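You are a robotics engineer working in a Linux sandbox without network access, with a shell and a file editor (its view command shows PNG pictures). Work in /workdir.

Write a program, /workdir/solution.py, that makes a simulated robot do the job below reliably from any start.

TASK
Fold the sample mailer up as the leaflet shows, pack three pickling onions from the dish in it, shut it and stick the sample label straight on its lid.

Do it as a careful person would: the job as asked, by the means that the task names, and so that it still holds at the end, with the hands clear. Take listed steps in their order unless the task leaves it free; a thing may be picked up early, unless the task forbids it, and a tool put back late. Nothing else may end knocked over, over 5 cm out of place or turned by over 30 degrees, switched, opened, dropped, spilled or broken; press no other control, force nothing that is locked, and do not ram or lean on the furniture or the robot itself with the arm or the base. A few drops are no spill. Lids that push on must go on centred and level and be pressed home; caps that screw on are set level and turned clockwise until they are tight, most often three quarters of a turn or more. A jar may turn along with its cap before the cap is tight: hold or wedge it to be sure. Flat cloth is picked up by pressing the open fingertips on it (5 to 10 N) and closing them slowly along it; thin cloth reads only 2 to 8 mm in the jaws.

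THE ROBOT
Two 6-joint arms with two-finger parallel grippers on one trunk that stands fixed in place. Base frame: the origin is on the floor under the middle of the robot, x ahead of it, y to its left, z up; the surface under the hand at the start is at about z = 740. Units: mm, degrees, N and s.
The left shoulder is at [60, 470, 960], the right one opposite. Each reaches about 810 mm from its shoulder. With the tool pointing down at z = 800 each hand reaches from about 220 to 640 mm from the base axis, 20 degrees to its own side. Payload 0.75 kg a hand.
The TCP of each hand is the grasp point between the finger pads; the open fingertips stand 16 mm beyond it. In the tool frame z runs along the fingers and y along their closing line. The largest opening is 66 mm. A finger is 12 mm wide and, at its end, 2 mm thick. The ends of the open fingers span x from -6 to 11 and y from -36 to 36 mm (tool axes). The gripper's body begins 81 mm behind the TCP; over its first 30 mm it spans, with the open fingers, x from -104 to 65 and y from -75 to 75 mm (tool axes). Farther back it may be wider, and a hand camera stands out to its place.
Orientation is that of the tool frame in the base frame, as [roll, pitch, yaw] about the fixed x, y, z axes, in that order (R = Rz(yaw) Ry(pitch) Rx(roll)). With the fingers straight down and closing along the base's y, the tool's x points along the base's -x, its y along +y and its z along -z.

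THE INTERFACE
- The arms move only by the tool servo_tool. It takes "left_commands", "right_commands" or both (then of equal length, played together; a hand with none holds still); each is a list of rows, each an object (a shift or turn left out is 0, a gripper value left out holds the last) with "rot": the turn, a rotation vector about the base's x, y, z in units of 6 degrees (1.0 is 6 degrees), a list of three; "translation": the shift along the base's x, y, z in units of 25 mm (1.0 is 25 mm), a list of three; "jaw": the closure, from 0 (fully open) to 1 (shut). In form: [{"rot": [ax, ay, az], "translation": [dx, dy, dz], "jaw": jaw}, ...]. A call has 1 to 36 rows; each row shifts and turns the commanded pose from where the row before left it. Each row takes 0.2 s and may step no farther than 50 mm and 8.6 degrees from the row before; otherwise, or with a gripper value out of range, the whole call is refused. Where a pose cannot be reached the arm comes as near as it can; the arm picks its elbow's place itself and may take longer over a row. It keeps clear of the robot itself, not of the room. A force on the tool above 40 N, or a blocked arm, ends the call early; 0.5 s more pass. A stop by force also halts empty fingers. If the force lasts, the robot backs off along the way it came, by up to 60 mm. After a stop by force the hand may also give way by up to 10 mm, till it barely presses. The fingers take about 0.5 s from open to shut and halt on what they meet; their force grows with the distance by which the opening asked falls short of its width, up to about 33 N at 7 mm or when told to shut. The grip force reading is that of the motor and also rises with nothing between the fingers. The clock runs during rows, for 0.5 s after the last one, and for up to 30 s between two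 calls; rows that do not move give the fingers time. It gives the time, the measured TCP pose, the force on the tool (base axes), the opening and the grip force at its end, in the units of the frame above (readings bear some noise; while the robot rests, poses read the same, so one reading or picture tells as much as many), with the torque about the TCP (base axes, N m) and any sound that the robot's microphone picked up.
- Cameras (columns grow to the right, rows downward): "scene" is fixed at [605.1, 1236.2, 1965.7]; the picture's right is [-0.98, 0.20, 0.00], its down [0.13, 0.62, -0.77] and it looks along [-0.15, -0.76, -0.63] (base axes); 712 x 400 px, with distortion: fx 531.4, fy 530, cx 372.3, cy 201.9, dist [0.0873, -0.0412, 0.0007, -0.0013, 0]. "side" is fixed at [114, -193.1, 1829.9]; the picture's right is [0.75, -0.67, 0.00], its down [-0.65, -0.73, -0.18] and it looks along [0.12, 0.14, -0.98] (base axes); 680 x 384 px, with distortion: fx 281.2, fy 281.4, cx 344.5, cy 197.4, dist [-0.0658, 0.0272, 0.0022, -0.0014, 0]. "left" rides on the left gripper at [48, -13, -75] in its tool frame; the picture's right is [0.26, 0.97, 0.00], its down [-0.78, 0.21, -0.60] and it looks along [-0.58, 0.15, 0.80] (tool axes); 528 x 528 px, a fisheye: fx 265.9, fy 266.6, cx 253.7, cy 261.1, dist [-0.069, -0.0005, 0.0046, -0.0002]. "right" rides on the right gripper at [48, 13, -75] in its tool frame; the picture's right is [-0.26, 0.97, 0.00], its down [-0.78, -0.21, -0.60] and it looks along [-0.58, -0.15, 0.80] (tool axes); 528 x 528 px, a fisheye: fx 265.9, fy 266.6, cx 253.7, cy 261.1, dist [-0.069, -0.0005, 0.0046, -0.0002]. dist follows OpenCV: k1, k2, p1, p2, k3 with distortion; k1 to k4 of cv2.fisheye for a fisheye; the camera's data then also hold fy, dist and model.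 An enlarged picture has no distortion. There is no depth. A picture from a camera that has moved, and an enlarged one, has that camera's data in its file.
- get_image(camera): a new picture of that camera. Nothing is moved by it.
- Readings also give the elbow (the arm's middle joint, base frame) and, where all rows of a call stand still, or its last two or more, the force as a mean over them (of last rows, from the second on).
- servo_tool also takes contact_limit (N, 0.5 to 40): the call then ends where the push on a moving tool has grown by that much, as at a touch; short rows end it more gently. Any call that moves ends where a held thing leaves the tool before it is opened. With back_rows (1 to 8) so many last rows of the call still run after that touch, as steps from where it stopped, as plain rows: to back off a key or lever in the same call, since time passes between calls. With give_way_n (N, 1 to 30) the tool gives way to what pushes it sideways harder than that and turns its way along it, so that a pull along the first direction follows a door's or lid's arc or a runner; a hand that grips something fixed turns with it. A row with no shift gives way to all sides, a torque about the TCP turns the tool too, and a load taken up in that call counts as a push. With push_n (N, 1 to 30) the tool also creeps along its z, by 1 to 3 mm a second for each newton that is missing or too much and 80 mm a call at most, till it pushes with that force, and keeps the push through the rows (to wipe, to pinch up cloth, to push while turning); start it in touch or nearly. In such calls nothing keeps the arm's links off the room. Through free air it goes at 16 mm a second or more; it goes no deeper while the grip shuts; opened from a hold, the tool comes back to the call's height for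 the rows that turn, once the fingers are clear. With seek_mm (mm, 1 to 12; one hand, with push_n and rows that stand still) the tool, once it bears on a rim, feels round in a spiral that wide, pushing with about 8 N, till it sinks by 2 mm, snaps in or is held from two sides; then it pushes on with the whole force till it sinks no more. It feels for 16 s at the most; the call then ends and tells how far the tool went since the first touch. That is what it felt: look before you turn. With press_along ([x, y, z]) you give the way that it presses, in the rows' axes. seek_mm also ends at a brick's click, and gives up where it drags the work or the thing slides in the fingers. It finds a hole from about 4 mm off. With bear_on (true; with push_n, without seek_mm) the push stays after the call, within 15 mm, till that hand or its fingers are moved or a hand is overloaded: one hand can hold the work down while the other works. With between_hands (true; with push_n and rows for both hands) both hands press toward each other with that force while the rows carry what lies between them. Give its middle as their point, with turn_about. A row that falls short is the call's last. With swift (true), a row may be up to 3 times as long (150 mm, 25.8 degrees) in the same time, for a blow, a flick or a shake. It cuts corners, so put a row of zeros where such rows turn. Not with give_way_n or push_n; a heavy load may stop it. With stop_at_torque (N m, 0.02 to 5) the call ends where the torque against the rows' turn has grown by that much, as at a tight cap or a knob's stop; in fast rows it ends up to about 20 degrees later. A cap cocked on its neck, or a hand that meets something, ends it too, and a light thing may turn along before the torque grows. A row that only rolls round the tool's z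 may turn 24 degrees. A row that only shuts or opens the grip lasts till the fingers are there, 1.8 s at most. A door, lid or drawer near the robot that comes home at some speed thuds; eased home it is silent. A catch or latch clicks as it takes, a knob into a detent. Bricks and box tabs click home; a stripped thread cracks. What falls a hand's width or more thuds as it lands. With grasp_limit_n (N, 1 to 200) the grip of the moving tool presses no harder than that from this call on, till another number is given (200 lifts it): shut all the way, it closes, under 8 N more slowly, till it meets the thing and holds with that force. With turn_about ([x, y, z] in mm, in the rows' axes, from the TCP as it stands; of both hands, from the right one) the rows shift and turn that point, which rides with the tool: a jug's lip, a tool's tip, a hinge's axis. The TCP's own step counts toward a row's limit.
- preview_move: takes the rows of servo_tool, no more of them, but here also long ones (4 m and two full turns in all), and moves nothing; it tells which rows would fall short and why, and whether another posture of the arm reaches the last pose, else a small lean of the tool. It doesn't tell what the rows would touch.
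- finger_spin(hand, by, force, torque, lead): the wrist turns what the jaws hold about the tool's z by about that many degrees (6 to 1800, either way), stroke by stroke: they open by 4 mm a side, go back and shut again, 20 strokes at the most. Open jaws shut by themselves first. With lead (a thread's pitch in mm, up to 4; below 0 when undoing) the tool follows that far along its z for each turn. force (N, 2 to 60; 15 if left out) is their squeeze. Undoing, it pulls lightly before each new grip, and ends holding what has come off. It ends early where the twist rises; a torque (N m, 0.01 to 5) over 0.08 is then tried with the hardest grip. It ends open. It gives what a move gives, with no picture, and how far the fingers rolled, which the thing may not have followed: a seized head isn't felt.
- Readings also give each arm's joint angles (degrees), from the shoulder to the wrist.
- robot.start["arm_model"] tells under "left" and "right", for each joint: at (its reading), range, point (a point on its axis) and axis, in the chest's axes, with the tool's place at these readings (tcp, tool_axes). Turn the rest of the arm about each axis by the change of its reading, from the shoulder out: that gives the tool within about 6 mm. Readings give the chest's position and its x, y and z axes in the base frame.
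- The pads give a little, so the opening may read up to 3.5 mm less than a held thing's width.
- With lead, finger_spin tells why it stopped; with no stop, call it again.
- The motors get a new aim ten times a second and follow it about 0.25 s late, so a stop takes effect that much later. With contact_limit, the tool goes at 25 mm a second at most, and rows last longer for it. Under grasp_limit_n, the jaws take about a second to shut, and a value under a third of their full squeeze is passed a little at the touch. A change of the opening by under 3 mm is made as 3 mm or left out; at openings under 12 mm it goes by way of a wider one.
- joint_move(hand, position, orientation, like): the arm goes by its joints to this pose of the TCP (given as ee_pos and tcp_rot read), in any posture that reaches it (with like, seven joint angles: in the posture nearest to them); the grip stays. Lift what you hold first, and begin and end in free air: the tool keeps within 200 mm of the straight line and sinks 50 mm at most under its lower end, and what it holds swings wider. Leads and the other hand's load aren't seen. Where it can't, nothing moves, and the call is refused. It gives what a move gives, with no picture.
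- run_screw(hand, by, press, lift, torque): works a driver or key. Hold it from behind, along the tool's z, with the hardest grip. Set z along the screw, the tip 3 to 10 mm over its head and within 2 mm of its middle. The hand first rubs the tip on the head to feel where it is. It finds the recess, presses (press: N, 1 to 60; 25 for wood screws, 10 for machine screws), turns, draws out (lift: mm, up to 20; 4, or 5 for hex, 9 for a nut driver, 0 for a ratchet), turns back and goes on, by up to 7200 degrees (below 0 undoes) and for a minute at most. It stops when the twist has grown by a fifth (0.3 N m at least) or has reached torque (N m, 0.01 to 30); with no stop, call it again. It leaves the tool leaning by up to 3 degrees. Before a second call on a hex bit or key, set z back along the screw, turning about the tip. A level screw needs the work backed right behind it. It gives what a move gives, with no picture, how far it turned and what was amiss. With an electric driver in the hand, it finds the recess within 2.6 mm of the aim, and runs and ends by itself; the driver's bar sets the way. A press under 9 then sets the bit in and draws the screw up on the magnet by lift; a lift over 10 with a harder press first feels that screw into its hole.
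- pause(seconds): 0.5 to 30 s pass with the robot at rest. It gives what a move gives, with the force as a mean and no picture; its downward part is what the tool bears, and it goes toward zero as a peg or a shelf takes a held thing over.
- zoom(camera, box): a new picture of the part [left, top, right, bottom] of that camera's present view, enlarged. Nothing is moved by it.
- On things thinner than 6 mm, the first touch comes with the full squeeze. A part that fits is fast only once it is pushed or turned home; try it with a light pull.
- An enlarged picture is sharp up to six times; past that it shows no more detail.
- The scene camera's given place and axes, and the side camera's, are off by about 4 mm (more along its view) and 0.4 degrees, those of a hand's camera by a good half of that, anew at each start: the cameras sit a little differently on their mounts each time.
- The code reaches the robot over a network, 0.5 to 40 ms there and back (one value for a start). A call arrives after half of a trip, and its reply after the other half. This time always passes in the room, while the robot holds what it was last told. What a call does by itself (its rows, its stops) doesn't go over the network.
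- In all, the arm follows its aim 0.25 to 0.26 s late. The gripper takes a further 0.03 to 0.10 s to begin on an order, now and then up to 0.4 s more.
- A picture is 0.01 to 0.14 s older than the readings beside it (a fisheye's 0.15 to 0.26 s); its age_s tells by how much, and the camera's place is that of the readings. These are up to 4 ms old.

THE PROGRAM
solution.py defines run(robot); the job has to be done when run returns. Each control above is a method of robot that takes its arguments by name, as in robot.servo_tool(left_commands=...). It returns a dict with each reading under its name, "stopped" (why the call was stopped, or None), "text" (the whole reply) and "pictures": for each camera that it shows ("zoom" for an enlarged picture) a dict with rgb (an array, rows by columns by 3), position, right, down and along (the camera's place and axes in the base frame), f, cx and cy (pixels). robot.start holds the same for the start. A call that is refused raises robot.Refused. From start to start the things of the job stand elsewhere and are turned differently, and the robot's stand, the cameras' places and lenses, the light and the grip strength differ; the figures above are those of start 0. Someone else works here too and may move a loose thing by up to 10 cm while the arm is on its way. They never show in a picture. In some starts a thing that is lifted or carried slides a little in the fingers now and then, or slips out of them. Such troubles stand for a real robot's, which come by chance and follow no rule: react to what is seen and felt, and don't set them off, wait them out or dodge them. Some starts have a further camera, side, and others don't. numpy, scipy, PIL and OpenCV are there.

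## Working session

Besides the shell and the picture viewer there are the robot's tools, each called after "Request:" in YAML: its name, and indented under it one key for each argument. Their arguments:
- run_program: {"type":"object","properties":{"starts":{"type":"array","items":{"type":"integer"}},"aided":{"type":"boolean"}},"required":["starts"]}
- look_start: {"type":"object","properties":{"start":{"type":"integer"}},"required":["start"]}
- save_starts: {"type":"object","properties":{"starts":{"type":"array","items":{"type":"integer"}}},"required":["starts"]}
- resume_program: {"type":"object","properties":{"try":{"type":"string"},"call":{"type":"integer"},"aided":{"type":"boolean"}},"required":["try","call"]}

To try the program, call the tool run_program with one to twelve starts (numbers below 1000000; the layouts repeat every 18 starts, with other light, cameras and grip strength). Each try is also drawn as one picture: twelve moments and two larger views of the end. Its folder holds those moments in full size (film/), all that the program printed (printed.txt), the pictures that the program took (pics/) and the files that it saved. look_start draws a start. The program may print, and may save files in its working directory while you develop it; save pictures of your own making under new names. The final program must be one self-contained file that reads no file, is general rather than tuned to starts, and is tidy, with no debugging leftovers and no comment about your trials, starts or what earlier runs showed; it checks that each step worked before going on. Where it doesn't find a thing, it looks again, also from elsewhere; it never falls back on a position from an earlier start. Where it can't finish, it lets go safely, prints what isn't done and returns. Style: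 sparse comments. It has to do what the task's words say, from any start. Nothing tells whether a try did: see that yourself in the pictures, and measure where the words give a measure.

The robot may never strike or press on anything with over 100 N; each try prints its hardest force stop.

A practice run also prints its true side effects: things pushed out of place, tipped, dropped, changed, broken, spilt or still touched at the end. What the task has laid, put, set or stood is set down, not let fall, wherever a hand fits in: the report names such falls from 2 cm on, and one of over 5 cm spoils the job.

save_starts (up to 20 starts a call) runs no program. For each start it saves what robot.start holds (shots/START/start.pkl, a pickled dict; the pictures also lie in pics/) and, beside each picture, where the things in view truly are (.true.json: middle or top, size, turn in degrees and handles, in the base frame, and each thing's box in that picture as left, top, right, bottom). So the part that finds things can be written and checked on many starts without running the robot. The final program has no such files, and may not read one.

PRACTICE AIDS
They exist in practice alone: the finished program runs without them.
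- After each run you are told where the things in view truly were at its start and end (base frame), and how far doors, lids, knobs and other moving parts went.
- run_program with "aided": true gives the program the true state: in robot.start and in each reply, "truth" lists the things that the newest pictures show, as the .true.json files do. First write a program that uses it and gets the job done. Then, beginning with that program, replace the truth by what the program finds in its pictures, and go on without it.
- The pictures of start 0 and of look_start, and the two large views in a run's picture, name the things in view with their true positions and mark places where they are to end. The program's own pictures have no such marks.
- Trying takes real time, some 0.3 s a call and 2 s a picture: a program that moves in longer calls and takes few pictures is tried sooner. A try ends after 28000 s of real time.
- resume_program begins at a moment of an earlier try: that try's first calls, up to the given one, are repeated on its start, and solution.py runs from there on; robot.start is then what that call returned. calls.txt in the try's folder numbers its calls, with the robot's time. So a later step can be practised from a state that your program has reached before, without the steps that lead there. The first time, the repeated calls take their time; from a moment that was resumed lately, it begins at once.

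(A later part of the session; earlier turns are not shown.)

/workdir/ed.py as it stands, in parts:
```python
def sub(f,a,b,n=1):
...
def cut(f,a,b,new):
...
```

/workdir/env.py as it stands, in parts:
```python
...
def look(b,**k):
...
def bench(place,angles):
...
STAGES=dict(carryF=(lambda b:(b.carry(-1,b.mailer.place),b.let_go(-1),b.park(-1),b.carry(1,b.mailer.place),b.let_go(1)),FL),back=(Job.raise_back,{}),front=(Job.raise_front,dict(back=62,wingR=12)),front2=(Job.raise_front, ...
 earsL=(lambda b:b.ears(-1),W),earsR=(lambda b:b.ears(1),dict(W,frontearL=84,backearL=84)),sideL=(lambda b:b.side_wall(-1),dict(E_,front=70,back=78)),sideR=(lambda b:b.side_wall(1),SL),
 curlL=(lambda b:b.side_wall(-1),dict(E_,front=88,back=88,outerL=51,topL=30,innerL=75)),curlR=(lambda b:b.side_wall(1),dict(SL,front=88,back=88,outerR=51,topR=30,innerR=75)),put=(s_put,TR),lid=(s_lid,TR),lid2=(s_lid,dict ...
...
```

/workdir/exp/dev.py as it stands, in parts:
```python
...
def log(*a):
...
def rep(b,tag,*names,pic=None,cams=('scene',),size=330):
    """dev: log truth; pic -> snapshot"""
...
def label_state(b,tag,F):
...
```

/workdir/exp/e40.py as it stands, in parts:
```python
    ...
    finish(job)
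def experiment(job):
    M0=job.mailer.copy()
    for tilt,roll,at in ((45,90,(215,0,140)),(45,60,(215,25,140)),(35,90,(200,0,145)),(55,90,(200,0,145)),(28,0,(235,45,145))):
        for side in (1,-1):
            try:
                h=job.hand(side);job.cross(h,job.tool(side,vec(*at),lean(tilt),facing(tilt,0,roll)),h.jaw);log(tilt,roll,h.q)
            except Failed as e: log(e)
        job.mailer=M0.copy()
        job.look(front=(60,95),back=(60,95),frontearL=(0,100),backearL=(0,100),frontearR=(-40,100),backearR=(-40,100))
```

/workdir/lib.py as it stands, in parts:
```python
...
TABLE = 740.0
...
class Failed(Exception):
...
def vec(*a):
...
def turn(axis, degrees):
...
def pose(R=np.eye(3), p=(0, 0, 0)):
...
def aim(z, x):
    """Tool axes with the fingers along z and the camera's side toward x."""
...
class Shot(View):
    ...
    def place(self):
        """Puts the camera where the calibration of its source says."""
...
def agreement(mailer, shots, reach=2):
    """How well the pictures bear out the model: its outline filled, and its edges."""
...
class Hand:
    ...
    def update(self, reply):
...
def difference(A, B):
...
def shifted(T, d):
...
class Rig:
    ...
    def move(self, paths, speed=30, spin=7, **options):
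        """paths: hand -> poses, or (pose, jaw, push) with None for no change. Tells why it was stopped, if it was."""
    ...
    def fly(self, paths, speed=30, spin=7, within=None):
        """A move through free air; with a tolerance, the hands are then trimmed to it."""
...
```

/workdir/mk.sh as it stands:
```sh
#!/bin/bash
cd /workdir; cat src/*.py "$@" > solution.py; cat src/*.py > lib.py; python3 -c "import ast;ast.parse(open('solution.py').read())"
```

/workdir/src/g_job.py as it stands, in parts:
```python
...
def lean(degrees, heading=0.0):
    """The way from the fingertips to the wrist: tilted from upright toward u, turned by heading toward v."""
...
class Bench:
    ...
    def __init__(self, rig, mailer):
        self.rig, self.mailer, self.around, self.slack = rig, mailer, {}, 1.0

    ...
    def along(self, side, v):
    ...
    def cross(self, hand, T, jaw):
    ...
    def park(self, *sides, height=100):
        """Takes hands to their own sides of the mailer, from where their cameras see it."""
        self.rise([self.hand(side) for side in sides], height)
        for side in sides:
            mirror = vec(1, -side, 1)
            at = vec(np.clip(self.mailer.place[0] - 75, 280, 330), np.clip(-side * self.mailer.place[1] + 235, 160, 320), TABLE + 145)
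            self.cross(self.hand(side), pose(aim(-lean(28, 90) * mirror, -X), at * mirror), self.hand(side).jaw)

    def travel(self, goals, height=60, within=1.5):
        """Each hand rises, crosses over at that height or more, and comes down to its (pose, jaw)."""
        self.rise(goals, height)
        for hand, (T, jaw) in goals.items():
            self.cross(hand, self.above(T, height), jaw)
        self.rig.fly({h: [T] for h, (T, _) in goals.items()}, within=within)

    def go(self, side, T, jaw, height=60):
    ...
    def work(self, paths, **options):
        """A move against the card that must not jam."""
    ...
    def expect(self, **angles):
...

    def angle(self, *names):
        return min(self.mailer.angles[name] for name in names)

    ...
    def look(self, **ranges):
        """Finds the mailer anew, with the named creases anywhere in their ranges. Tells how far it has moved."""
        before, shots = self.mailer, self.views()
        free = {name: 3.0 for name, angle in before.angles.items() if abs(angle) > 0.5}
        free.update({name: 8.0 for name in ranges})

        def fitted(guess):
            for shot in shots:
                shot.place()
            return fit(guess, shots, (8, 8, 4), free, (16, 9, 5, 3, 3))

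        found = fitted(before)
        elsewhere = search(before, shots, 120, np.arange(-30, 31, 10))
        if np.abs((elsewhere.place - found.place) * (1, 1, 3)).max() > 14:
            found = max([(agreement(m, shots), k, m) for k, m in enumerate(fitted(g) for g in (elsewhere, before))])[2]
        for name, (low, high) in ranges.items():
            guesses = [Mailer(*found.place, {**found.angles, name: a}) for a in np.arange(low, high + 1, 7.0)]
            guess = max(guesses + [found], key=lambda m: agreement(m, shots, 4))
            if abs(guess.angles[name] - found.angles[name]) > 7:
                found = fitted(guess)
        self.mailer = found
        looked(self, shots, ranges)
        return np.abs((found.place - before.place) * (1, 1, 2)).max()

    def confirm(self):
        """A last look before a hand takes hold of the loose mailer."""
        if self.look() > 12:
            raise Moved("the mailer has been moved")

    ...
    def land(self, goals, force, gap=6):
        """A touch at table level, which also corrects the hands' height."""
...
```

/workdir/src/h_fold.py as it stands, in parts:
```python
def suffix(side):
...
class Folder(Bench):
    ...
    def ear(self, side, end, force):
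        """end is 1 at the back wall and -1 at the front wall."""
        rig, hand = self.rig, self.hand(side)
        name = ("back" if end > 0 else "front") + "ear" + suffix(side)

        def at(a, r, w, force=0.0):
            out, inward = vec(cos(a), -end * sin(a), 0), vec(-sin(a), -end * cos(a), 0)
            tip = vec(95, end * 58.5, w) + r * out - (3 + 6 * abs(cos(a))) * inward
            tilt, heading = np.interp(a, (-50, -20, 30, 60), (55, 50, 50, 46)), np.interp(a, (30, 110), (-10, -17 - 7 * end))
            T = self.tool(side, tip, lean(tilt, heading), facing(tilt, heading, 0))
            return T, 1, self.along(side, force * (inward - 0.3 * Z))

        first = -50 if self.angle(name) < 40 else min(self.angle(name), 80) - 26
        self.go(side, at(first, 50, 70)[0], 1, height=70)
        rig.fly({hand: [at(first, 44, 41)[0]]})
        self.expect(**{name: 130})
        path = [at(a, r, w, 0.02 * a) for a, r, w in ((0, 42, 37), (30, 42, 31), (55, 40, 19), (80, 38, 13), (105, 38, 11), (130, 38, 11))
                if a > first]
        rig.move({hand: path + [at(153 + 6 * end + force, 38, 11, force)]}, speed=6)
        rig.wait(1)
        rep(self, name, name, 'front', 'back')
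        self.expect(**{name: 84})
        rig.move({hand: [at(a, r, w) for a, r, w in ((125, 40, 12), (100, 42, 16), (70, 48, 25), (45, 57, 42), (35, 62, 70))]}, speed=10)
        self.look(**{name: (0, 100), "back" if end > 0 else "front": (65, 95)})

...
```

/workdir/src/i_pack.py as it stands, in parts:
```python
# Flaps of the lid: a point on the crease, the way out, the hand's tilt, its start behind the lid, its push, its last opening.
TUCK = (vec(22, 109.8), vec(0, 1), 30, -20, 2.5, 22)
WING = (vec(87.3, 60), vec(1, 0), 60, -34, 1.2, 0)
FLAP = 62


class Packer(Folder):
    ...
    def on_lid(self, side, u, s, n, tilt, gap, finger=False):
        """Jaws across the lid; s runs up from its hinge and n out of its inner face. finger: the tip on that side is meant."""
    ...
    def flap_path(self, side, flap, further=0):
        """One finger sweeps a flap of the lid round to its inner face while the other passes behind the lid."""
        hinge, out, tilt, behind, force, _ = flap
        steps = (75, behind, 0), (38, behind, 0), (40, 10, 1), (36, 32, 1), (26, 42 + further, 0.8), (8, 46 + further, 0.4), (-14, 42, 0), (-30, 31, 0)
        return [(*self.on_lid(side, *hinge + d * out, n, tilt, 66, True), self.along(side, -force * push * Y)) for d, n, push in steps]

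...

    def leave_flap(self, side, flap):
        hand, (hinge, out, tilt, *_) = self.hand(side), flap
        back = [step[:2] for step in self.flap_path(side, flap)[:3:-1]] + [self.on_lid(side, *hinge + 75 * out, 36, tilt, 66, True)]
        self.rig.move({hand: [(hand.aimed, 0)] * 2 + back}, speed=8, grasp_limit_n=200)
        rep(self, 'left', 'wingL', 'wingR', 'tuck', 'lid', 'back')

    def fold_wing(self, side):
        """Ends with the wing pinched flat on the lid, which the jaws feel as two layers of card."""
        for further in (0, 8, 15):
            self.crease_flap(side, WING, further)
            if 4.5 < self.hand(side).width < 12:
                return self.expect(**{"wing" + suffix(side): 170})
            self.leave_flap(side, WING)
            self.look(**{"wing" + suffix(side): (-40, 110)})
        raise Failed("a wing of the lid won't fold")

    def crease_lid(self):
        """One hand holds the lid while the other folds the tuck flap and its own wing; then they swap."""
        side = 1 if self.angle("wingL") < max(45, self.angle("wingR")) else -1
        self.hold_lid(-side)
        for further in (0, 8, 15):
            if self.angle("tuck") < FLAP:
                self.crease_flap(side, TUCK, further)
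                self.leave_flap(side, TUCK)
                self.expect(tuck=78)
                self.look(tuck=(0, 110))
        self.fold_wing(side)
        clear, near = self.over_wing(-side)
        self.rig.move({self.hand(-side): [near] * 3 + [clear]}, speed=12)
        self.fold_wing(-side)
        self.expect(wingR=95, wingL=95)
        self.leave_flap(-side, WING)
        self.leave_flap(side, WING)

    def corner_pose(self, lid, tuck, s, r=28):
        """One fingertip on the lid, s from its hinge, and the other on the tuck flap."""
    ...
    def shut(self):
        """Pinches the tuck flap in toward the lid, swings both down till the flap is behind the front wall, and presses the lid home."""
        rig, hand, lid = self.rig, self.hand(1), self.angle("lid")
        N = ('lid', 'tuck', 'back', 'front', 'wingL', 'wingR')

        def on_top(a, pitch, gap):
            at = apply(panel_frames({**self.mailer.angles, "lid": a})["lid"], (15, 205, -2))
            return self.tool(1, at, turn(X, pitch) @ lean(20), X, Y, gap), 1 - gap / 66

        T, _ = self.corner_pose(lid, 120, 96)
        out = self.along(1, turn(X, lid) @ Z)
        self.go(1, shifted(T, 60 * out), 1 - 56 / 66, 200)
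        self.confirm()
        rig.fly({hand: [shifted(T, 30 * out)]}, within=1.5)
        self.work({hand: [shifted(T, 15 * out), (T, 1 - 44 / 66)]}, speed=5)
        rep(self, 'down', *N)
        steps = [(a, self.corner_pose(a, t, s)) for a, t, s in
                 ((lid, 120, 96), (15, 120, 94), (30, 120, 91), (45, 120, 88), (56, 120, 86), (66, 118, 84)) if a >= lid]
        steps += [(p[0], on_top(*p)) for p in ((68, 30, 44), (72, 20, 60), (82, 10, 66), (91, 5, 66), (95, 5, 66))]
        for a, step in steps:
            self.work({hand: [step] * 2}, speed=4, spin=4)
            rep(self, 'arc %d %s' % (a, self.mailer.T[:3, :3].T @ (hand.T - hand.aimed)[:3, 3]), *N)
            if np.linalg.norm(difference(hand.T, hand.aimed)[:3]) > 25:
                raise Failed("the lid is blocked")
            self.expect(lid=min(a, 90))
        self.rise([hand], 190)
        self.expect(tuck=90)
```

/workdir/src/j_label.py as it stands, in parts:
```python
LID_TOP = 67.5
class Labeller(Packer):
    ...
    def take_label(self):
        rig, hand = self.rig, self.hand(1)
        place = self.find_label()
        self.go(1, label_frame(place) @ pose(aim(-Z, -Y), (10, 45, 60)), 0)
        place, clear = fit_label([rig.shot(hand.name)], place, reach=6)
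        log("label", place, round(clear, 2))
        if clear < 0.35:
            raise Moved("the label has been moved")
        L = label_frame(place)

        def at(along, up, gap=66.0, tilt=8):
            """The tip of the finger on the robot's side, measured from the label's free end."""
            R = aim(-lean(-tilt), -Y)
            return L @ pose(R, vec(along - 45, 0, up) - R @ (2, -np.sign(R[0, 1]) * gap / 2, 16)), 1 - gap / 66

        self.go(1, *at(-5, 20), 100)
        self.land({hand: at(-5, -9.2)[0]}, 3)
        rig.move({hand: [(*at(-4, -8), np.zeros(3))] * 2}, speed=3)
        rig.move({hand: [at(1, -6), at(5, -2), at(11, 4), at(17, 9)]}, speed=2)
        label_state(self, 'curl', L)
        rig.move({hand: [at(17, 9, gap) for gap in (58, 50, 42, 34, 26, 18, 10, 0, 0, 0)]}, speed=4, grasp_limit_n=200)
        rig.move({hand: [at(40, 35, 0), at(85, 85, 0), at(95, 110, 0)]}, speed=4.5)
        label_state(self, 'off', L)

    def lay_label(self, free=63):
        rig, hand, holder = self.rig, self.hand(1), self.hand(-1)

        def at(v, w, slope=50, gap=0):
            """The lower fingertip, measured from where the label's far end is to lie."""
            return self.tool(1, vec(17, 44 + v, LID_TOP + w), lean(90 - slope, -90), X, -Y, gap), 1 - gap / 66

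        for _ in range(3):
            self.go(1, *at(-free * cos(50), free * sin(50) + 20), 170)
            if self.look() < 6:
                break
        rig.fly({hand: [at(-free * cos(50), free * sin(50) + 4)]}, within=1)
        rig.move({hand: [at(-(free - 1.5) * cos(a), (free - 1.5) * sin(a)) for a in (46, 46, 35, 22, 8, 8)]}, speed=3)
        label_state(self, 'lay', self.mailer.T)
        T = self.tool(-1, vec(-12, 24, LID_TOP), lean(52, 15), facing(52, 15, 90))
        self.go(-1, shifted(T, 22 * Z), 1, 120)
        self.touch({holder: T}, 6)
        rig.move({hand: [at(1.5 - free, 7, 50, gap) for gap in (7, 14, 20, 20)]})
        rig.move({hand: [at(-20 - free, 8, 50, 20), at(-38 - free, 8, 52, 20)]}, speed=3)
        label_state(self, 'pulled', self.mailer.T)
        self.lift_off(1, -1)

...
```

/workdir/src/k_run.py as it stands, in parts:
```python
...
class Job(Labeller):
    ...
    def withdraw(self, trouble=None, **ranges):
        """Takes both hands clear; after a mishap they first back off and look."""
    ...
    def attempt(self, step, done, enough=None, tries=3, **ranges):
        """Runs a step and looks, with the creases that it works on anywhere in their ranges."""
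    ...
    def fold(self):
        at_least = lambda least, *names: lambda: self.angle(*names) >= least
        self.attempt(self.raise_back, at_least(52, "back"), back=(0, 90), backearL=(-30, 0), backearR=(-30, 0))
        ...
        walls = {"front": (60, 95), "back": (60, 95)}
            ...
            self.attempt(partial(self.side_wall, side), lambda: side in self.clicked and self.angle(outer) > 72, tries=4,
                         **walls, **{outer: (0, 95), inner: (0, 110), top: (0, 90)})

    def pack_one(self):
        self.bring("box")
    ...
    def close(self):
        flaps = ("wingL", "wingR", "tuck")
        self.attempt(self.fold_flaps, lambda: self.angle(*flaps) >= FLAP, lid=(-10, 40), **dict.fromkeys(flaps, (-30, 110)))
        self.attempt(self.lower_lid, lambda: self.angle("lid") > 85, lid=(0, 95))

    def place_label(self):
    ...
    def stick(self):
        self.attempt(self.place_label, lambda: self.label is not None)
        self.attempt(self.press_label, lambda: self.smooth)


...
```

```bash
cd /workdir; grep -h "label curl\|label off" runs/12[23]_*/log.txt | cut -c1-120; ls runs/123_start125/pics | tail -45 | head -30
```

```text
  label curl [-1.4 -1.3  1.2] 65.9 [(array([ 2.2, -1.1, 13. ]), -90, 0, [815.0, 840.0])] 
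  label off [-0.8 -1.5  1.3] 0.0 [(array([49.1, -1.8, 85. ]), -90, 83, [855.0, 944.0])] 
  label curl [-2.5 -1.4 -1.9] 66.0 [(array([ 0.3,  0.2, 12. ]), -90, 0, [815.0, 840.0])] 
  label off [-0.6 -0.4 -0.3] 0.0 [(array([47.5,  0.1, 87. ]), -90, 83, [858.0, 947.0])] 
  label curl [-1.4  0.8 -0. ] 66.0 [(array([ 3. , -1.3, 13. ]), -90, 0, [815.0, 840.0])] 
  label off [-2.7  0.3  0.6] 0.1 [(array([47. , -0.6, 85. ]), -90, 83, [855.0, 945.0])] 
  label curl [-1.6 -0.2 -0.7] 66.0 [(array([12. , -0.6, 13. ]), -89, 0, [815.0, 840.0])] 
  label off [-0.7 -0.6 -0.6] 0.2 [(array([58.2, -2.3, 85. ]), -90, 83, [855.0, 945.0])] 
  label curl [0.6 0.9 0.6] 66.0 [(array([ 9.1,  3.6, 13. ]), -90, 0, [815.0, 841.0])] 
  label off [0.7 0.1 1.9] 0.3 [(array([54.7,  2.8, 97. ]), -90, 82, [867.0, 957.0])] 
  label curl [-2.  -2.7 -1.5] 66.0 [(array([ 3.1, -1. , 13. ]), -91, 0, [815.0, 840.0])] 
  label off [-0.9 -1.6 -0.9] 0.2 [(array([50.2, -2. , 84. ]), -91, 83, [855.0, 944.0])] 
  label curl [ 0.2  0.  -0.6] 66.0 [(array([ 9.8,  4.5, 13. ]), -90, 0, [815.0, 841.0])] 
  label off [ 1.  -0.6 -1.3] 0.1 [(array([56.7,  5.1, 85. ]), -90, 83, [855.0, 944.0])] 
  label curl [0.2 0.8 1.9] 66.0 [(array([ 7.9,  2.2, 13. ]), -90, 0, [815.0, 842.0])] 
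  label off [ 0.6 -0.1  0.8] 0.1 [(array([55.4,  2.2, 86. ]), -89, 83, [856.0, 945.0])] 
  label curl [1.2 0.6 0.7] 65.7 [(array([ 3.5, -0.4, 13. ]), -90, 0, [815.0, 842.0])] 
  label off [0.3 0.3 1.6] 0.4 [(array([49.3, -1.7, 87. ]), -90, 83, [857.0, 947.0])] 
  label curl [-1.8  0.7 -0.7] 65.5 [(array([ 2.8, -3.1, 13. ]), -90, 0, [815.0, 840.0])] 
  label off [-0.   0.9  0.5] 0.4 [(array([50.8, -3.1, 84. ]), -90, 83, [854.0, 944.0])] 
  label curl [ 0.3  0.1 -1.5] 66.0 [(array([ 8.6,  3.9, 13. ]), -90, 0, [815.0, 840.0])] 
  label off [-0.1 -0.7 -0.2] 0.0 [(array([53.8,  4. , 87. ]), -90, 83, [857.0, 947.0])] 
  label curl [-5.3 -1.7  1.8] 65.5 [(array([-2.4, -1.8,  0. ]), -90, 0, [814.0, 816.0])] 
  label off [-6.  -2.3  1.7] 0.0 [(array([-2.4, -1.8,  0. ]), -90, 0, [814.0, 816.0])] 
  label curl [-3.6  0.5  1.9] 65.9 [(array([-2.5, -2.2,  0. ]), -90, 0, [814.0, 816.0])] 
  label off [-3.9 -2.   0.6] 0.0 [(array([-2.5, -2.2,  0. ]), -90, 0, [814.0, 816.0])] 
  label curl [-3.7 -1.5  0.6] 65.9 [(array([ 2.5, -2.4, 12. ]), -91, 0, [815.0, 839.0])] 
  label off [-4.7 -0.3  0.6] 0.0 [(array([45.8, -2.7, 83. ]), -90, 83, [853.0, 943.0])] 
931_left.png
932_right.json
932_right.png
935_zoom.json
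935_zoom.png
936_zoom.json
936_zoom.png
937_left.json
937_left.png
938_right.json
938_right.png
955_zoom.json
955_zoom.png
956_zoom.json
956_zoom.png
957_left.json
957_left.png
958_right.json
958_right.png
969_zoom.json
969_zoom.png
970_zoom.json
970_zoom.png
971_left.json
971_left.png
972_right.json
972_right.png
975_zoom.json
975_zoom.png
976_zoom.json
```

```bash
cd /workdir && for d in runs/12[23]_*; do awk '/== .* side_wallR/{f=1} f&&/^out /{print FILENAME, $0; exit}' $d/log.txt | cut -c6-90; done; grep -h "^on lid\|label end" runs/12[23]_*/log.txt | cut -c1-150 | grep -v "814.0, 816"
```

```text
122_start109/log.txt out o35 t19 i6 f89 b88 at [382, 49, -90] 
122_start114/log.txt out o34 t20 i3 f88 b88 at [381, 34, -89] 
122_start115/log.txt out o33 t23 i4 f88 b88 at [380, 36, -89] 
122_start116/log.txt out o34 t23 i4 f88 b88 at [384, 32, -90] 
122_start118/log.txt out o34 t21 i3 f88 b88 at [388, 64, -90] 
122_start120/log.txt out o33 t23 i4 f88 b88 at [385, 31, -90] 
122_start122/log.txt out o33 t22 i4 f89 b88 at [386, 84, -89] 
123_start108/log.txt out o34 t24 i3 f88 b88 at [389, 42, -89] 
123_start110/log.txt out o-0 t14 i-0 f88 b88 at [387, 23, -90] 
123_start111/log.txt out o35 t20 i3 f88 b88 at [383, 40, -89] 
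123_start113/log.txt out o35 t20 i3 f88 b88 at [385, 32, -89] 
123_start114/log.txt out o33 t22 i5 f88 b88 at [377, 40, -89] 
123_start120/log.txt out o34 t22 i3 f88 b88 at [384, 34, -89] 
123_start124/log.txt out o34 t22 i2 f88 b89 at [382, 34, -89] 
123_start125/log.txt out o36 t20 i3 f88 b88 at [381, 34, -89] 
on lid [15.7  7.7  0. ] 1.0
  label end [-0.6  0.5  0.5] 0.0 [(array([19.1,  5.9, 66. ]), 0, 2, [804.0, 808.0])] 
on lid [16.2  6.   0.3] 1.0
  label end [ 1.  1. -0.] 0.0 [(array([16.2, -0.6, 66. ]), 0, 2, [804.0, 808.0])] 
on lid [17.2  7.7  0.3] 1.0
  label end [ 1.6 -1.3  2. ] 0.0 [(array([16.6,  4.4, 66. ]), 0, 2, [804.0, 808.0])] 
on lid [18.   4.6  0. ] 1.0
  label end [-0.4 -0.6 -0.5] 0.0 [(array([19.6,  8.1, 66. ]), 0, 2, [804.0, 808.0])] 
on lid [20.  -0.7 -1.1] 0.5
  label end [ 0.4 -1.6  1.4] 0.0 [(array([19.4,  0.4, 68. ]), 1, 0, [808.0, 808.0])] 
on lid [15.5  6.7  0. ] 1.0
  label end [4.2 0.2 2.7] 0.0 [(array([17.3,  4.5, 66. ]), -1, 2, [804.0, 808.0])] 
on lid [19.8  9.2  0.7] 1.0
  label end [1.2 0.3 1.4] 0.0 [(array([17.2, 11.9, 66. ]), 1, 2, [804.0, 808.0])] 
on lid [17.6  9.3  0.7] 1.0
  label end [-0.4  0.8 -0.1] 0.0 [(array([16.2, 10.5, 67. ]), 0, 2, [804.0, 809.0])] 
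on lid [16.4  7.3  0.3] 1.0
  label end [ 0.9  0.5 -0. ] 0.0 [(array([20.1,  7.7, 66. ]), 0, 2, [804.0, 809.0])] 
on lid [18.  9.  0.] 1.0
  label end [-2.4 -0.7 -0.6] 0.0 [(array([20.7,  5.8, 66. ]), 0, 2, [804.0, 808.0])] 
on lid [14.4  3.   0.1] 1.0
  label end [0.7 0.8 2.4] 0.0 [(array([13.6,  5.8, 66. ]), 0, 2, [804.0, 808.0])] 
on lid [33.4 -9.6  2.8] 0.1
on lid [35.3 -9.6  2.8] 0.1
on lid [17.9  7.6  0.3] 1.0
  label end [-3.4  0.8 -0.4] 0.0 [(array([16.1,  4.2, 67. ]), 0, 2, [804.0, 809.0])] 
```

```bash
cd /workdir && rm -rf src_ctx10 && cp -r src src_ctx10 && cat ed.py && cat > /tmp/p1.py <<'E'
import sys;sys.path.insert(0,'/workdir')
from ed import *
g,h,i,j,k=('src/'+n for n in('g_job.py','h_fold.py','i_pack.py','j_label.py','k_run.py'))
sub(g,'''self.rig, self.mailer, self.around, self.slack = rig, mailer, {}, 1.0''','''self.rig, self.mailer, self.around, self.slack, self.fast = rig, mailer, {}, 1.0, set()''')
cut(g,'''            mirror = vec(1, -side, 1)''','''    def travel(''','''            mirror = vec(1, -side, 1)
            at = vec(np.clip(self.mailer.place[0] + 20, 385, 420), np.clip(210 - side * self.mailer.place[1], 140, 300), TABLE + 154)
            self.cross(self.hand(side), pose(aim(-lean(50, 90) * mirror, vec(-1, -1.4, 1.6) * mirror), at * mirror), self.hand(side).jaw)

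''')
sub(g,'''    def angle(self, *names):''','''    def fasten(self, *names):
        """These creases are now held square, and need not be looked for any more."""
        self.expect(**dict.fromkeys(names, 89.5))
        self.fast.update(names)

    def angle(self, *names):''')
sub(g,'''        free = {name: 3.0 for name, angle in before.angles.items() if abs(angle) > 0.5}
''','''        ranges = {name: ends for name, ends in ranges.items() if name not in self.fast}
        free = {name: 3.0 for name, angle in before.angles.items() if abs(angle) > 0.5 and name not in self.fast}
''')
sub(g,'''guess = max(guesses + [found], key=lambda m: agreement(m, shots, 4))''','''guess = max(guesses + [found], key=lambda m: agreement(m, shots, 4) + 8 * (m is found))''')
sub(h,'''        self.expect(**{name: 84})
''','''        self.expect(**{name: 87, wall: min(self.angle(wall), 77)})
''')
sub(h,'''        self.look(**{name: (0, 100), "back" if end > 0 else "front": (65, 95)})''','''        self.look()''')
sub(h,'''        rig, hand = self.rig, self.hand(side)
        name = ("back" if end > 0 else "front") + "ear" + suffix(side)
''','''        rig, hand, wall = self.rig, self.hand(side), "back" if end > 0 else "front"
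        name = wall + "ear" + suffix(side)
''')
sub(k,'''{outer: (0, 95), inner: (0, 110), top: (0, 90)})
''','''{outer: (0, 95), inner: (0, 110), top: (0, 90)})
            self.fasten(*walls, outer, top, inner, "frontear" + suffix(side), "backear" + suffix(side))
''')
sub(k,'''        self.attempt(self.fold_flaps, lambda: self.angle(*flaps) >= FLAP, lid=(-10, 40), **dict.fromkeys(flaps, (-30, 110)))
        self.attempt(self.lower_lid, lambda: self.angle("lid") > 85, lid=(0, 95))
''','''        self.attempt(self.fold_flaps, lambda: self.angle(*flaps) > 50, lid=(-10, 40), **dict.fromkeys(flaps, (-30, 110)))
        self.attempt(self.lower_lid, lambda: self.angle("lid") > 85, lambda: self.angle("lid") > 80, lid=(0, 95))
        self.fasten("lid", *flaps)
''')
sub(k,'''self.attempt(self.place_label, lambda: self.label is not None)''','''self.attempt(self.place_label, lambda: self.label is not None, tries=4)''')
# flaps
sub(i,'''TUCK = (vec(22, 109.8)''','''TUCK = (vec(0, 109.8)''')
sub(i,'''FLAP = 62
''','')
cut(i,'''        steps = (75, behind, 0)''','''    def leave_flap(''','''        steps = ((75, behind, 0), (38, behind, 0), (41, 10, 1), (37, 32, 1), (26 + further / 3, 42 + further, 0.8),
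                 (8 + further / 3, 46 + further, 0.4), (-14 + further / 3, 42 + further / 2, 0), (-30, 31, 0))
        return [(*self.on_lid(side, *hinge + d * out, n, tilt, 66, True), self.along(side, -force * push * Y)) for d, n, push in steps]

    def crease_flap(self, side, flap, further):
        """Tells if it ends with the flap squeezed toward the lid. further allows for the mailer giving way to a stiff crease."""
        rig, hand, holder, path = self.rig, self.hand(side), self.hand(-side), self.flap_path(side, flap, further)
        hinge, out, tilt, _, _, gap = flap
        self.go(side, *path[0][:2])
        rig.fly({hand: [path[1]]}, speed=15)
        for T, jaw, push in path[2:]:
            self.work({hand: [(T, jaw, push)], holder: [(holder.aimed, None, -push)]}, speed=6)
            rep(self, 'swept %s %s' % tuple(self.mailer.T[:3, :3].T @ (h.T - h.aimed)[:3, 3] for h in rig.hands), 'wingL', 'wingR', 'tuck', 'lid')
            if np.linalg.norm(difference(hand.T, hand.aimed)[:3]) > 16:
                away = [(*self.on_lid(side, *hinge + d * out, 30, tilt, 66, True), np.zeros(3)) for d in (20, 75)]
                self.work({hand: away, holder: [(holder.aimed, None, np.zeros(3))]}, speed=8)
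                log("JAM")
                return False
        steps = (-2, 52), (2, 38), (gap / 2 + 2, gap + 12), *[(gap / 2, gap)] * 4
        self.work({hand: [self.on_lid(side, *hinge - 36 * out, n, tilt, g) for n, g in steps]}, speed=4, grasp_limit_n=15)
        rep(self, 'squeezed %.1f' % hand.width, 'wingL', 'wingR', 'tuck', 'lid', 'back')
        return True

''')
cut(i,'''        for further in (0, 8, 15):
            self.crease_flap(side, WING''','''        raise Failed("a wing''','''        name = "wing" + suffix(side)
        for _ in range(3):
            if self.crease_flap(side, WING, 8 if self.angle(name) < 12 else 0):
                if 4.5 < self.hand(side).width < 12:
                    return self.expect(**{name: 170})
                self.leave_flap(side, WING)
            self.look(**{name: (-40, 110)})
''')
cut(i,'''        for further in (0, 8, 15):
            if self.angle("tuck")''','''        self.fold_wing(side)''','''        for further in (9, 14, 3):
            if self.angle("tuck") > 60:
                break
            if self.crease_flap(side, TUCK, further):
                self.leave_flap(side, TUCK)
                self.expect(tuck=78)
            self.look(tuck=(0, 110))
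        if self.angle("tuck") < 55:
            raise Failed("the tuck flap won't fold")
''')
cut(i,'''        T, _ = self.corner_pose(lid, 120, 96)''','''        for a, step in steps:''','''        steps = [(a, self.corner_pose(a, t, s)) for a, t, s in
                 ((lid, 120, 96), (15, 120, 94), (30, 120, 91), (45, 120, 88), (56, 120, 86), (66, 118, 84)) if lid <= a < 67]
        steps += [(p[0], on_top(*p)) for p in ((68, 30, 44), (72, 20, 60), (82, 10, 66), (91, 5, 66), (95, 5, 66)) if p[0] >= min(lid, 82)]
        T, jaw = steps[0][1]
        out = self.along(1, turn(X, lid) @ Z if lid < 67 else Z)
        self.go(1, shifted(T, 60 * out), min(jaw, 1 - 56 / 66), 200)
        self.confirm()
        rig.fly({hand: [shifted(T, 30 * out)]}, within=1.5)
        self.work({hand: [shifted(T, 15 * out), (T, min(jaw, 1 - 44 / 66))]}, speed=5)
        rep(self, 'down', *N)
''')
# label
sub(j,'gap=66.0, tilt=8)','gap=66.0, tilt=11)')
cut(j,'''        self.go(1, *at(-5, 20), 100)''','''        label_state(self, 'curl', L)''','''        self.go(1, *at(-7, 16), 100)
        self.land({hand: at(-7, -12.6)[0]}, 3)
        rig.fly({hand: [(*at(-5, -10), np.zeros(3))]}, speed=3, within=1.5)
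        rig.move({hand: [at(1, -7.5), at(7, -3), at(13, 3), at(19, 9)]}, speed=2)
''')
sub(j,'at(17, 9, gap)','at(19, 9, gap)')
sub(j,'vec(17, 44 + v, LID_TOP + w)','vec(18, 39.5 + v, LID_TOP + w)')
sub(j,'vec(-12, 24, LID_TOP)','vec(-12, 21, LID_TOP)')
E
python3 /tmp/p1.py && cp exp/e40.py exp/e41.py && python3 - <<'E'
s=open('/workdir/exp/e41.py').read()
s=s[:s.index('def experiment')]+'def experiment(job):\n    job.close();job.stick();job.withdraw()\n'
open('/workdir/exp/e41.py','w').write(s)
E
./mk.sh exp/dev.py exp/e41.py && sed -n 70,100p env.py && time LIM=4 python3 env.py mid lid lid2 shut lay 2>&1 | tail -40
```

```text
def sub(f,a,b,n=1):
    s=open('/workdir/src/'+f).read()
    assert s.count(a)>=1,(f,a)
    if n==1: assert s.count(a)==1,(f,a,s.count(a))
    open('/workdir/src/'+f,'w').write(s.replace(a,b))
def cut(f,a,b,new):
    s=open('/workdir/src/'+f).read()
    i=s.index(a);j=s.index(b,i) if b else len(s)
    open('/workdir/src/'+f,'w').write(s[:i]+new+s[j:])
        return 'X'+tb[1][:9]+('L' if 'left' in str(e) else 'R')
    return '%d/%d'%(NOTE['plat'],NOTE['q6'])
def envelope():
    P=np.vstack(PTS)
    for s in(-1,1):
        for hgt in(22,50,79):
            Q=P[(P[:,2]<hgt)&(s*P[:,0]>215)]
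            if len(Q): print('   ',s,hgt,' '.join(f'{v}:{(s*Q[(Q[:,1]>=v)&(Q[:,1]<v+50),0]).max():.0f}' for v in range(-200,300,50) if ((Q[:,1]>=v)&(Q[:,1]<v+50)).any()))
LANE=dict(carryF='box',lid2="box",curlL='sideL',curlR='sideR',front2='front',square='front',walls='earsR',put='box',lid='box',lay='shut')
if __name__=='__main__':
    for name in [a for a in sys.argv[2:]] or STAGES:
        x,(lo,hi),_,_=ROOM[LANE.get(name,name)]
        if sys.argv[1]=='mid':
            print(name,trial(name,(x,(lo+hi)/2,-90)));ENV and envelope()
        else: print(f'{name:7}',' '.join(f'{trial(name,(x+dx,y,-90+a)):11}' for y in(lo-5,hi+5) for dx in(-10,10) for a in(-4,4)),flush=True)
  ! crease_lid>crease_flap>work r:rail-tuck -1
  ! crease_lid>crease_flap>work r:rail-tuck -6
lid 87/37
lid2 87/37
shut 46/20
lay 23/24Traceback (most recent call last):
  File "/tmp/p1.py", line 4, in <module>
    sub(g,'''self.rig, self.mailer, self.around, self.slack = rig, mailer, {}, 1.0''','''self.rig, self.mailer, self.around, self.slack, self.fast = rig, mailer, {}, 1.0, set()''')
    ~~~^^^^^^^^^^^^^^^^^^^^^^^^^^^^^^^^^^^^^^^^^^^^^^^^^^^^^^^^^^^^^^^^^^^^^^^^^^^^^^^^^^^^^^^^^^^^^^^^^^^^^^^^^^^^^^^^^^^^^^^^^^^^^^^^^^^^^^^^^^^^^^^^^^^^^^^^^^^^^^^^^^^^^^^^^^^^^
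  File "/workdir/ed.py", line 2, in sub
    s=open('/workdir/src/'+f).read()
      ~~~~^^^^^^^^^^^^^^^^^^^
FileNotFoundError: [Errno 2] No such file or directory: '/workdir/src/src/g_job.py'
cat: exp/e41.py: No such file or directory

real	0m3.396s
user	0m3.401s
sys	0m0.145s
```

```bash
cd /workdir && sed -i "s#g,h,i,j,k=('src/'+n for n in#g,h,i,j,k=(n for n in#; s#np.clip(210 - side#np.clip(220 - side#; s#vec(-1, -1.4, 1.6) \* mirror#facing(50, 90, 115) * mirror#" /tmp/p1.py && python3 /tmp/p1.py && cp exp/e40.py exp/e41.py && python3 - <<'E'
s=open('/workdir/exp/e41.py').read()
s=s[:s.index('def experiment')]+'def experiment(job):\n    job.close();job.stick();job.withdraw()\n'
open('/workdir/exp/e41.py','w').write(s)
E
./mk.sh exp/dev.py exp/e41.py && time LIM=4 python3 env.py mid lid lid2 shut lay 2>&1 | tail -40; time python3 env.py corners
```

```text
  ! crease_lid>crease_flap>work r:rail-tuck -12
  ! crease_lid>crease_flap>work r:rail-tuck -16
lid 99/48
lid2 99/48
shut 46/20
lay 18/24
carryF  17/44       17/39       30/44       30/39       17/47       17/42       30/48       30/43      
back    15/13       -1/6        Xlift_backL 18/7        15/24       -1/20       35/25       Xlift_backR
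front   1/25        35/25       Xlift_fronL 55/27       1/12        35/10       21/14       55/12      
front2  26/31       46/34       Xpin_baseL  66/34       26/18       46/23       42/18       66/23      
square  99/44       99/35       99/46       99/38       99/43       99/35       99/45       99/38      
earsL   25/15       0/10        45/16       14/10       25/27       0/24        45/27       14/23      
earsR   0/26        25/28       14/25       45/28       0/12        25/17       14/12       45/17      
sideL   19/18       7/22        34/20       22/24       19/13       7/12        34/13       22/14      
sideR   71/15       79/17       84/17       92/17       71/25       79/27       84/25       92/29      
curlL   57/15       66/10       77/17       79/12       57/6        66/3        77/8        79/5       
curlR   71/6        79/9        84/7        92/11       71/12       79/17       84/14       92/19      
put     37/37       37/42       53/38       XputL       37/34       37/38       53/34       53/39      
lid     99/47       99/42       99/49       Xfold_flapR 99/48       Xfold_flapR 99/49       Xfold_flapR
lid2    99/47       99/42       99/49       99/44       99/48       99/44       99/49       99/46      
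shut    38/22       42/16       51/22       55/15       38/25       42/19       51/25       55/19      
lay     12/21       12/24       24/23       24/26       12/23       12/26       24/25       24/28      
real	0m3.283s
user	0m3.352s
sys	0m0.128s

real	1m1.209s
user	1m0.789s
sys	0m0.136s
```

```bash
cd /workdir && for u in 8 14 22; do sed -i -E "s/^TUCK = \(vec\([0-9]+, /TUCK = (vec($u, /" src/i_pack.py; ./mk.sh exp/dev.py exp/e41.py; python3 env.py corners lid; done; sed -i -E "s/^TUCK = \(vec\([0-9]+, /TUCK = (vec(0, /" src/i_pack.py; ./mk.sh exp/dev.py exp/e41.py; python3 - <<'E'
import sys;sys.argv=['x']
import env,traceback
from env import *
f,a=STAGES['lid'];b=bench((382,-47,-86),a)
try: f(b)
except Failed as e: print(e,[t.name+':'+str(t.line)[:50] for t in traceback.extract_tb(sys.exc_info()[2])][3:5])
print(b.rig.right.range)
E
```

```text
lid     99/47       99/42       99/49       Xfold_flapR 99/48       Xfold_flapR 99/49       Xfold_flapR
lid     99/47       99/42       99/49       99/44       99/48       99/44       99/49       Xfold_flapR
lid     99/47       99/42       99/49       99/44       99/48       99/44       99/49       Xfold_flapR
the right hand can't reach [515. -47. 998.] ['crease_lid:if self.crease_flap(side, TUCK, further):', 'crease_flap:self.go(side, *path[0][:2])']
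[[-175.  175.]
 [-104.   70.]
 [   2.  178.]
 [-175.  175.]
 [-105.  126.]
 [-175.  175.]]
```

```bash
cd /workdir && python3 - <<'E'
from ed import *
sub('i_pack.py','steps = ((75, behind, 0), (38, behind, 0)','steps = ((60, behind - 2, 0), (38, behind, 0)')
sub('i_pack.py','TUCK = (vec(0, 109.8)','TUCK = (vec(5, 109.8)')
E
./mk.sh exp/dev.py exp/e41.py; python3 env.py corners lid lid2; LIM=6 python3 env.py mid lid lid2 earsL sideR put
```

```text
lid     99/47       99/42       99/49       99/44       99/48       99/44       99/49       Xfold_flapR
lid2    99/47       99/42       99/49       99/44       99/48       99/44       99/49       99/46      
  ! crease_lid>crease_flap>work r:rail-tuck -10
  ! crease_lid>crease_flap>work r:rail-tuck -15
lid 99/48
lid2 99/48
  ! ear l:cam-frontearL 5
earsL 19/19
  ! roll>raise_strip>work r:rail-innerR 5
sideR 84/22
(-46, 20)
(46, 20)
(0, -8)
(0, 20)
(-46, -18)
(46, -18)
put 46/38
```

Request:
run_program:
  starts: [108,111,112,113,117,118,119,121,122,123,124,125]
  aided: true

```text
start 108: the program ran to its end; ended at 1414 s after 1127 calls; force stops 0; side effects: none; picture: runs/125_start108/film.png
truly, at the start (base frame, mm): sample mailer middle [288.0, 24.0, 741.0], turned -59.0 degrees; pickling onion middle [442.0, 295.0, 763.0], turned -97.0 degrees; sample mailer inside top [292.0, 27.0, 743.0], turned -59.0 degrees; pickling onion middle [291.0, 313.0, 764.0], turned -97.0 degrees; pickling onion middle [366.0, 299.0, 765.0], turned -97.0 degrees; sample label middle [315.0, -438.0, 815.0], turned -63.0 degrees; sample mailer right outer wall middle [356.0, -88.0, 741.0], turned to -0.0 degrees (shut 90.0, open 0.0); sample mailer right wall top middle [374.0, -119.0, 741.0], turned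 to 0.0 degrees (shut 90.0, open 0.0); sample mailer right back ear middle [425.0, -33.0, 741.0], turned to 0.0 degrees (shut 90.0, open 0.0); sample mailer right front ear middle [275.0, -124.0, 741.0], turned to -0.0 degrees (shut 90.0, open 0.0); sample mailer right inner wall middle [392.0, -149.0, 741.0], turned to 0.0 degrees (shut 90.0, open 0.0); sample mailer back wall middle [365.0, 70.0, 741.0], turned to -0.0 degrees (shut 90.0, open 0.0); sample mailer front wall middle [212.0, -21.0, 741.0], turned to 0.0 degrees (shut 90.0, open 0.0); sample mailer left lid wing middle [382.0, 211.0, 741.0], turned to 0.0 degrees (shut 90.0, open 0.0); dish middle [366.0, 304.0, 749.0], turned -97.0 degrees; sample mailer left back ear middle [301.0, 172.0, 741.0], turned to 0.0 degrees (shut 90.0, open 0.0)
truly, at the end (base frame, mm): sample mailer middle [401.0, -30.0, 741.0], turned -83.0 degrees; pickling onion middle [416.0, 28.0, 762.0], turned -167.0 degrees; sample mailer inside top [405.0, -29.0, 743.0], turned -83.0 degrees; pickling onion middle [432.0, -82.0, 764.0], turned -173.0 degrees; pickling onion middle [388.0, -35.0, 763.0], turned -171.0 degrees; sample label middle [404.0, -49.0, 806.0], turned -83.0 degrees; sample mailer left wall top middle [389.0, 65.0, 806.0], turned to 92.3 degrees (shut 90.0, open 0.0); sample mailer right wall top middle [413.0, -124.0, 806.0], turned to 94.2 degrees (shut 90.0, open 0.0); sample mailer left outer wall middle [389.0, 68.0, 774.0], turned to 89.6 degrees (shut 90.0, open 0.0); sample mailer left lid wing middle [391.0, 56.0, 780.0], turned to 92.8 degrees (shut 90.0, open 0.0); sample mailer left inner wall middle [390.0, 61.0, 774.0], turned to 87.1 degrees (shut 90.0, open 0.0); sample mailer right outer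 wall middle [413.0, -128.0, 774.0], turned to 89.6 degrees (shut 90.0, open 0.0); sample mailer right front ear middle [381.0, -128.0, 773.0], turned to 89.5 degrees (shut 90.0, open 0.0); sample mailer right inner wall middle [412.0, -120.0, 774.0], turned to 85.1 degrees (shut 90.0, open 0.0); sample mailer right lid wing middle [412.0, -111.0, 781.0], turned to 103.0 degrees (shut 90.0, open 0.0); dish middle [366.0, 304.0, 749.0], turned -97.0 degrees
truly, parts that move: sample mailer right outer wall turns from 90 (shut) to 0 (open) degrees: -0 at the start, -0.8 to 90.5 on the way, 89.6 at the end; sample mailer right wall top turns from 90 (shut) to 0 (open) degrees: 0 at the start, 0 to 98.4 on the way, 94.2 at the end; sample mailer right back ear turns from 90 (shut) to 0 (open) degrees: 0 at the start, -55.2 to 158.8 on the way, 89.5 at the end; sample mailer right front ear turns from 90 (shut) to 0 (open) degrees: -0 at the start, -50.5 to 161.3 on the way, 89.5 at the end; sample mailer right inner wall turns from 90 (shut) to 0 (open) degrees: 0 at the start, 0 to 102.9 on the way, 85.1 at the end; sample mailer back wall turns from 90 (shut) to 0 (open) degrees: -0 at the start, -0 to 103.7 on the way, 91.2 at the end; sample mailer front wall turns from 90 (shut) to 0 (open) degrees: 0 at the start, 0 to 154.6 on the way, 89.2 at the end; sample mailer left lid wing turns from 90 (shut) to 0 (open) degrees: 0 at the start, 0 to 172 on the way, 92.8 at the end

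start 111: the program ran to its end; ended at 1289 s after 1027 calls; force stops 0; side effects: none; picture: runs/125_start111/film.png
truly, at the start (base frame, mm): sample mailer middle [292.0, -5.0, 741.0], turned -128.0 degrees; pickling onion middle [365.0, 387.0, 763.0], turned 42.0 degrees; sample mailer inside top [295.0, -7.0, 743.0], turned -128.0 degrees; pickling onion middle [420.0, 334.0, 765.0], turned 42.0 degrees; pickling onion middle [467.0, 274.0, 764.0], turned 42.0 degrees; sample label middle [290.0, -420.0, 815.0], turned -82.0 degrees; sample mailer back wall middle [363.0, -59.0, 741.0], turned to -0.0 degrees (shut 90.0, open 0.0); sample mailer front wall middle [222.0, 50.0, 741.0], turned to 0.0 degrees (shut 90.0, open 0.0); sample mailer right outer wall middle [212.0, -108.0, 741.0], turned to -0.0 degrees (shut 90.0, open 0.0); dish middle [416.0, 330.0, 749.0], turned 42.0 degrees; sample mailer right back ear middle [288.0, -153.0, 741.0], turned to 0.0 degrees (shut 90.0, open 0.0); sample mailer right front ear middle [149.0, -46.0, 741.0], turned to -0.0 degrees (shut 90.0, open 0.0); sample mailer right wall top middle [190.0, -136.0, 741.0], turned to 0.0 degrees (shut 90.0, open 0.0); sample mailer left outer wall middle [373.0, 99.0, 741.0], turned to -0.0 degrees (shut 90.0, open 0.0); sample mailer left back ear middle [435.0, 36.0, 741.0], turned to 0.0 degrees (shut 90.0, open 0.0); sample mailer lid middle [432.0, -113.0, 741.0], turned to -0.0 degrees (shut 90.0, open 0.0)
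truly, at the end (base frame, mm): sample mailer middle [391.0, -22.0, 741.0], turned -84.0 degrees; pickling onion middle [404.0, 31.0, 763.0], turned -177.0 degrees; sample mailer inside top [395.0, -21.0, 743.0], turned -84.0 degrees; pickling onion middle [408.0, -76.0, 764.0], turned -175.0 degrees; pickling onion middle [376.0, -27.0, 762.0], turned -174.0 degrees; sample label middle [397.0, -40.0, 806.0], turned -84.0 degrees; sample mailer left wall top middle [382.0, 73.0, 807.0], turned to 87.4 degrees (shut 90.0, open 0.0); sample mailer right wall top middle [401.0, -117.0, 807.0], turned to 89.5 degrees (shut 90.0, open 0.0); sample mailer left outer wall middle [381.0, 76.0, 774.0], turned to 89.6 degrees (shut 90.0, open 0.0); sample mailer right outer wall middle [401.0, -120.0, 774.0], turned to 89.6 degrees (shut 90.0, open 0.0); sample mailer left lid wing middle [384.0, 64.0, 780.0], turned to 90.9 degrees (shut 90.0, open 0.0); sample mailer left inner wall middle [382.0, 69.0, 775.0], turned to 92.0 degrees (shut 90.0, open 0.0); sample mailer right inner wall middle [400.0, -113.0, 775.0], turned to 89.9 degrees (shut 90.0, open 0.0); sample mailer left front ear middle [350.0, 70.0, 773.0], turned to 89.5 degrees (shut 90.0, open 0.0); sample mailer right lid wing middle [401.0, -103.0, 781.0], turned to 102.4 degrees (shut 90.0, open 0.0); dish middle [416.0, 330.0, 749.0], turned 42.0 degrees
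truly, parts that move: sample mailer back wall turns from 90 (shut) to 0 (open) degrees: -0 at the start, -0 to 103.7 on the way, 91.2 at the end; sample mailer front wall turns from 90 (shut) to 0 (open) degrees: 0 at the start, 0 to 155.1 on the way, 89.2 at the end; sample mailer right outer wall turns from 90 (shut) to 0 (open) degrees: -0 at the start, -0.8 to 90.4 on the way, 89.6 at the end; sample mailer right back ear turns from 90 (shut) to 0 (open) degrees: 0 at the start, -58 to 164.3 on the way, 89.5 at the end; sample mailer right front ear turns from 90 (shut) to 0 (open) degrees: -0 at the start, -51.6 to 155.4 on the way, 89.5 at the end; sample mailer right wall top turns from 90 (shut) to 0 (open) degrees: 0 at the start, 0 to 99.6 on the way, 89.5 at the end; sample mailer left outer wall turns from 90 (shut) to 0 (open) degrees: -0 at the start, -0 to 90.4 on the way, 89.6 at the end; sample mailer left back ear turns from 90 (shut) to 0 (open) degrees: 0 at the start, -58 to 163.6 on the way, 89.5 at the end

start 112: the program ran to its end; ended at 1364 s after 1098 calls; force stops 1, the hardest at 40 N; side effects: none; picture: runs/125_start112/film.png
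truly, at the start (base frame, mm): sample mailer middle [253.0, -23.0, 741.0], turned -101.0 degrees; pickling onion middle [357.0, 408.0, 764.0], turned 164.0 degrees; sample mailer inside top [257.0, -23.0, 743.0], turned -101.0 degrees; pickling onion middle [313.0, 262.0, 763.0], turned 164.0 degrees; pickling onion middle [330.0, 337.0, 765.0], turned 164.0 degrees; sample label middle [316.0, -431.0, 815.0], turned -84.0 degrees; sample mailer back wall middle [341.0, -39.0, 741.0], turned to -0.0 degrees (shut 90.0, open 0.0); sample mailer lid middle [427.0, -55.0, 741.0], turned to -0.0 degrees (shut 90.0, open 0.0); sample mailer right back ear middle [317.0, -157.0, 741.0], turned to 0.0 degrees (shut 90.0, open 0.0); sample mailer right lid wing middle [406.0, -164.0, 741.0], turned to 0.0 degrees (shut 90.0, open 0.0); sample mailer left back ear middle [361.0, 79.0, 741.0], turned to 0.0 degrees (shut 90.0, open 0.0); sample mailer left lid wing middle [447.0, 54.0, 741.0], turned to 0.0 degrees (shut 90.0, open 0.0); sample mailer right outer wall middle [229.0, -151.0, 741.0], turned to -0.0 degrees (shut 90.0, open 0.0); sample mailer tuck flap middle [509.0, -70.0, 741.0], turned to -0.0 degrees (shut 90.0, open 0.0); sample mailer right wall top middle [223.0, -187.0, 741.0], turned to 0.0 degrees (shut 90.0, open 0.0); sample mailer left outer wall middle [277.0, 106.0, 741.0], turned to -0.0 degrees (shut 90.0, open 0.0)
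truly, at the end (base frame, mm): sample mailer middle [387.0, -25.0, 741.0], turned -89.0 degrees; pickling onion middle [406.0, 29.0, 762.0], turned 4.0 degrees; pickling onion middle [417.0, -38.0, 763.0], turned -23.0 degrees; sample label middle [348.0, -429.0, 815.0], turned -84.0 degrees; sample mailer right wall top middle [388.0, -120.0, 806.0], turned to 93.0 degrees (shut 90.0, open 0.0); sample mailer left wall top middle [386.0, 71.0, 806.0], turned to 92.6 degrees (shut 90.0, open 0.0); sample mailer right outer wall middle [388.0, -123.0, 774.0], turned to 89.6 degrees (shut 90.0, open 0.0); sample mailer left outer wall middle [386.0, 74.0, 774.0], turned to 89.6 degrees (shut 90.0, open 0.0); sample mailer right inner wall middle [388.0, -116.0, 774.0], turned to 86.4 degrees (shut 90.0, open 0.0); sample mailer left back ear middle [417.0, 71.0, 772.0], turned to 89.5 degrees (shut 90.0, open 0.0); sample mailer right lid wing middle [389.0, -106.0, 781.0], turned to 103.1 degrees (shut 90.0, open 0.0); sample mailer left lid wing middle [387.0, 62.0, 780.0], turned to 91.3 degrees (shut 90.0, open 0.0); sample mailer left inner wall middle [386.0, 67.0, 774.0], turned to 86.8 degrees (shut 90.0, open 0.0); dish middle [335.0, 335.0, 749.0], turned 164.0 degrees; label feeder middle [354.0, -427.0, 777.0], turned -84.0 degrees; sample mailer lid middle [387.0, -25.0, 804.0], turned to 91.1 degrees (shut 90.0, open 0.0)
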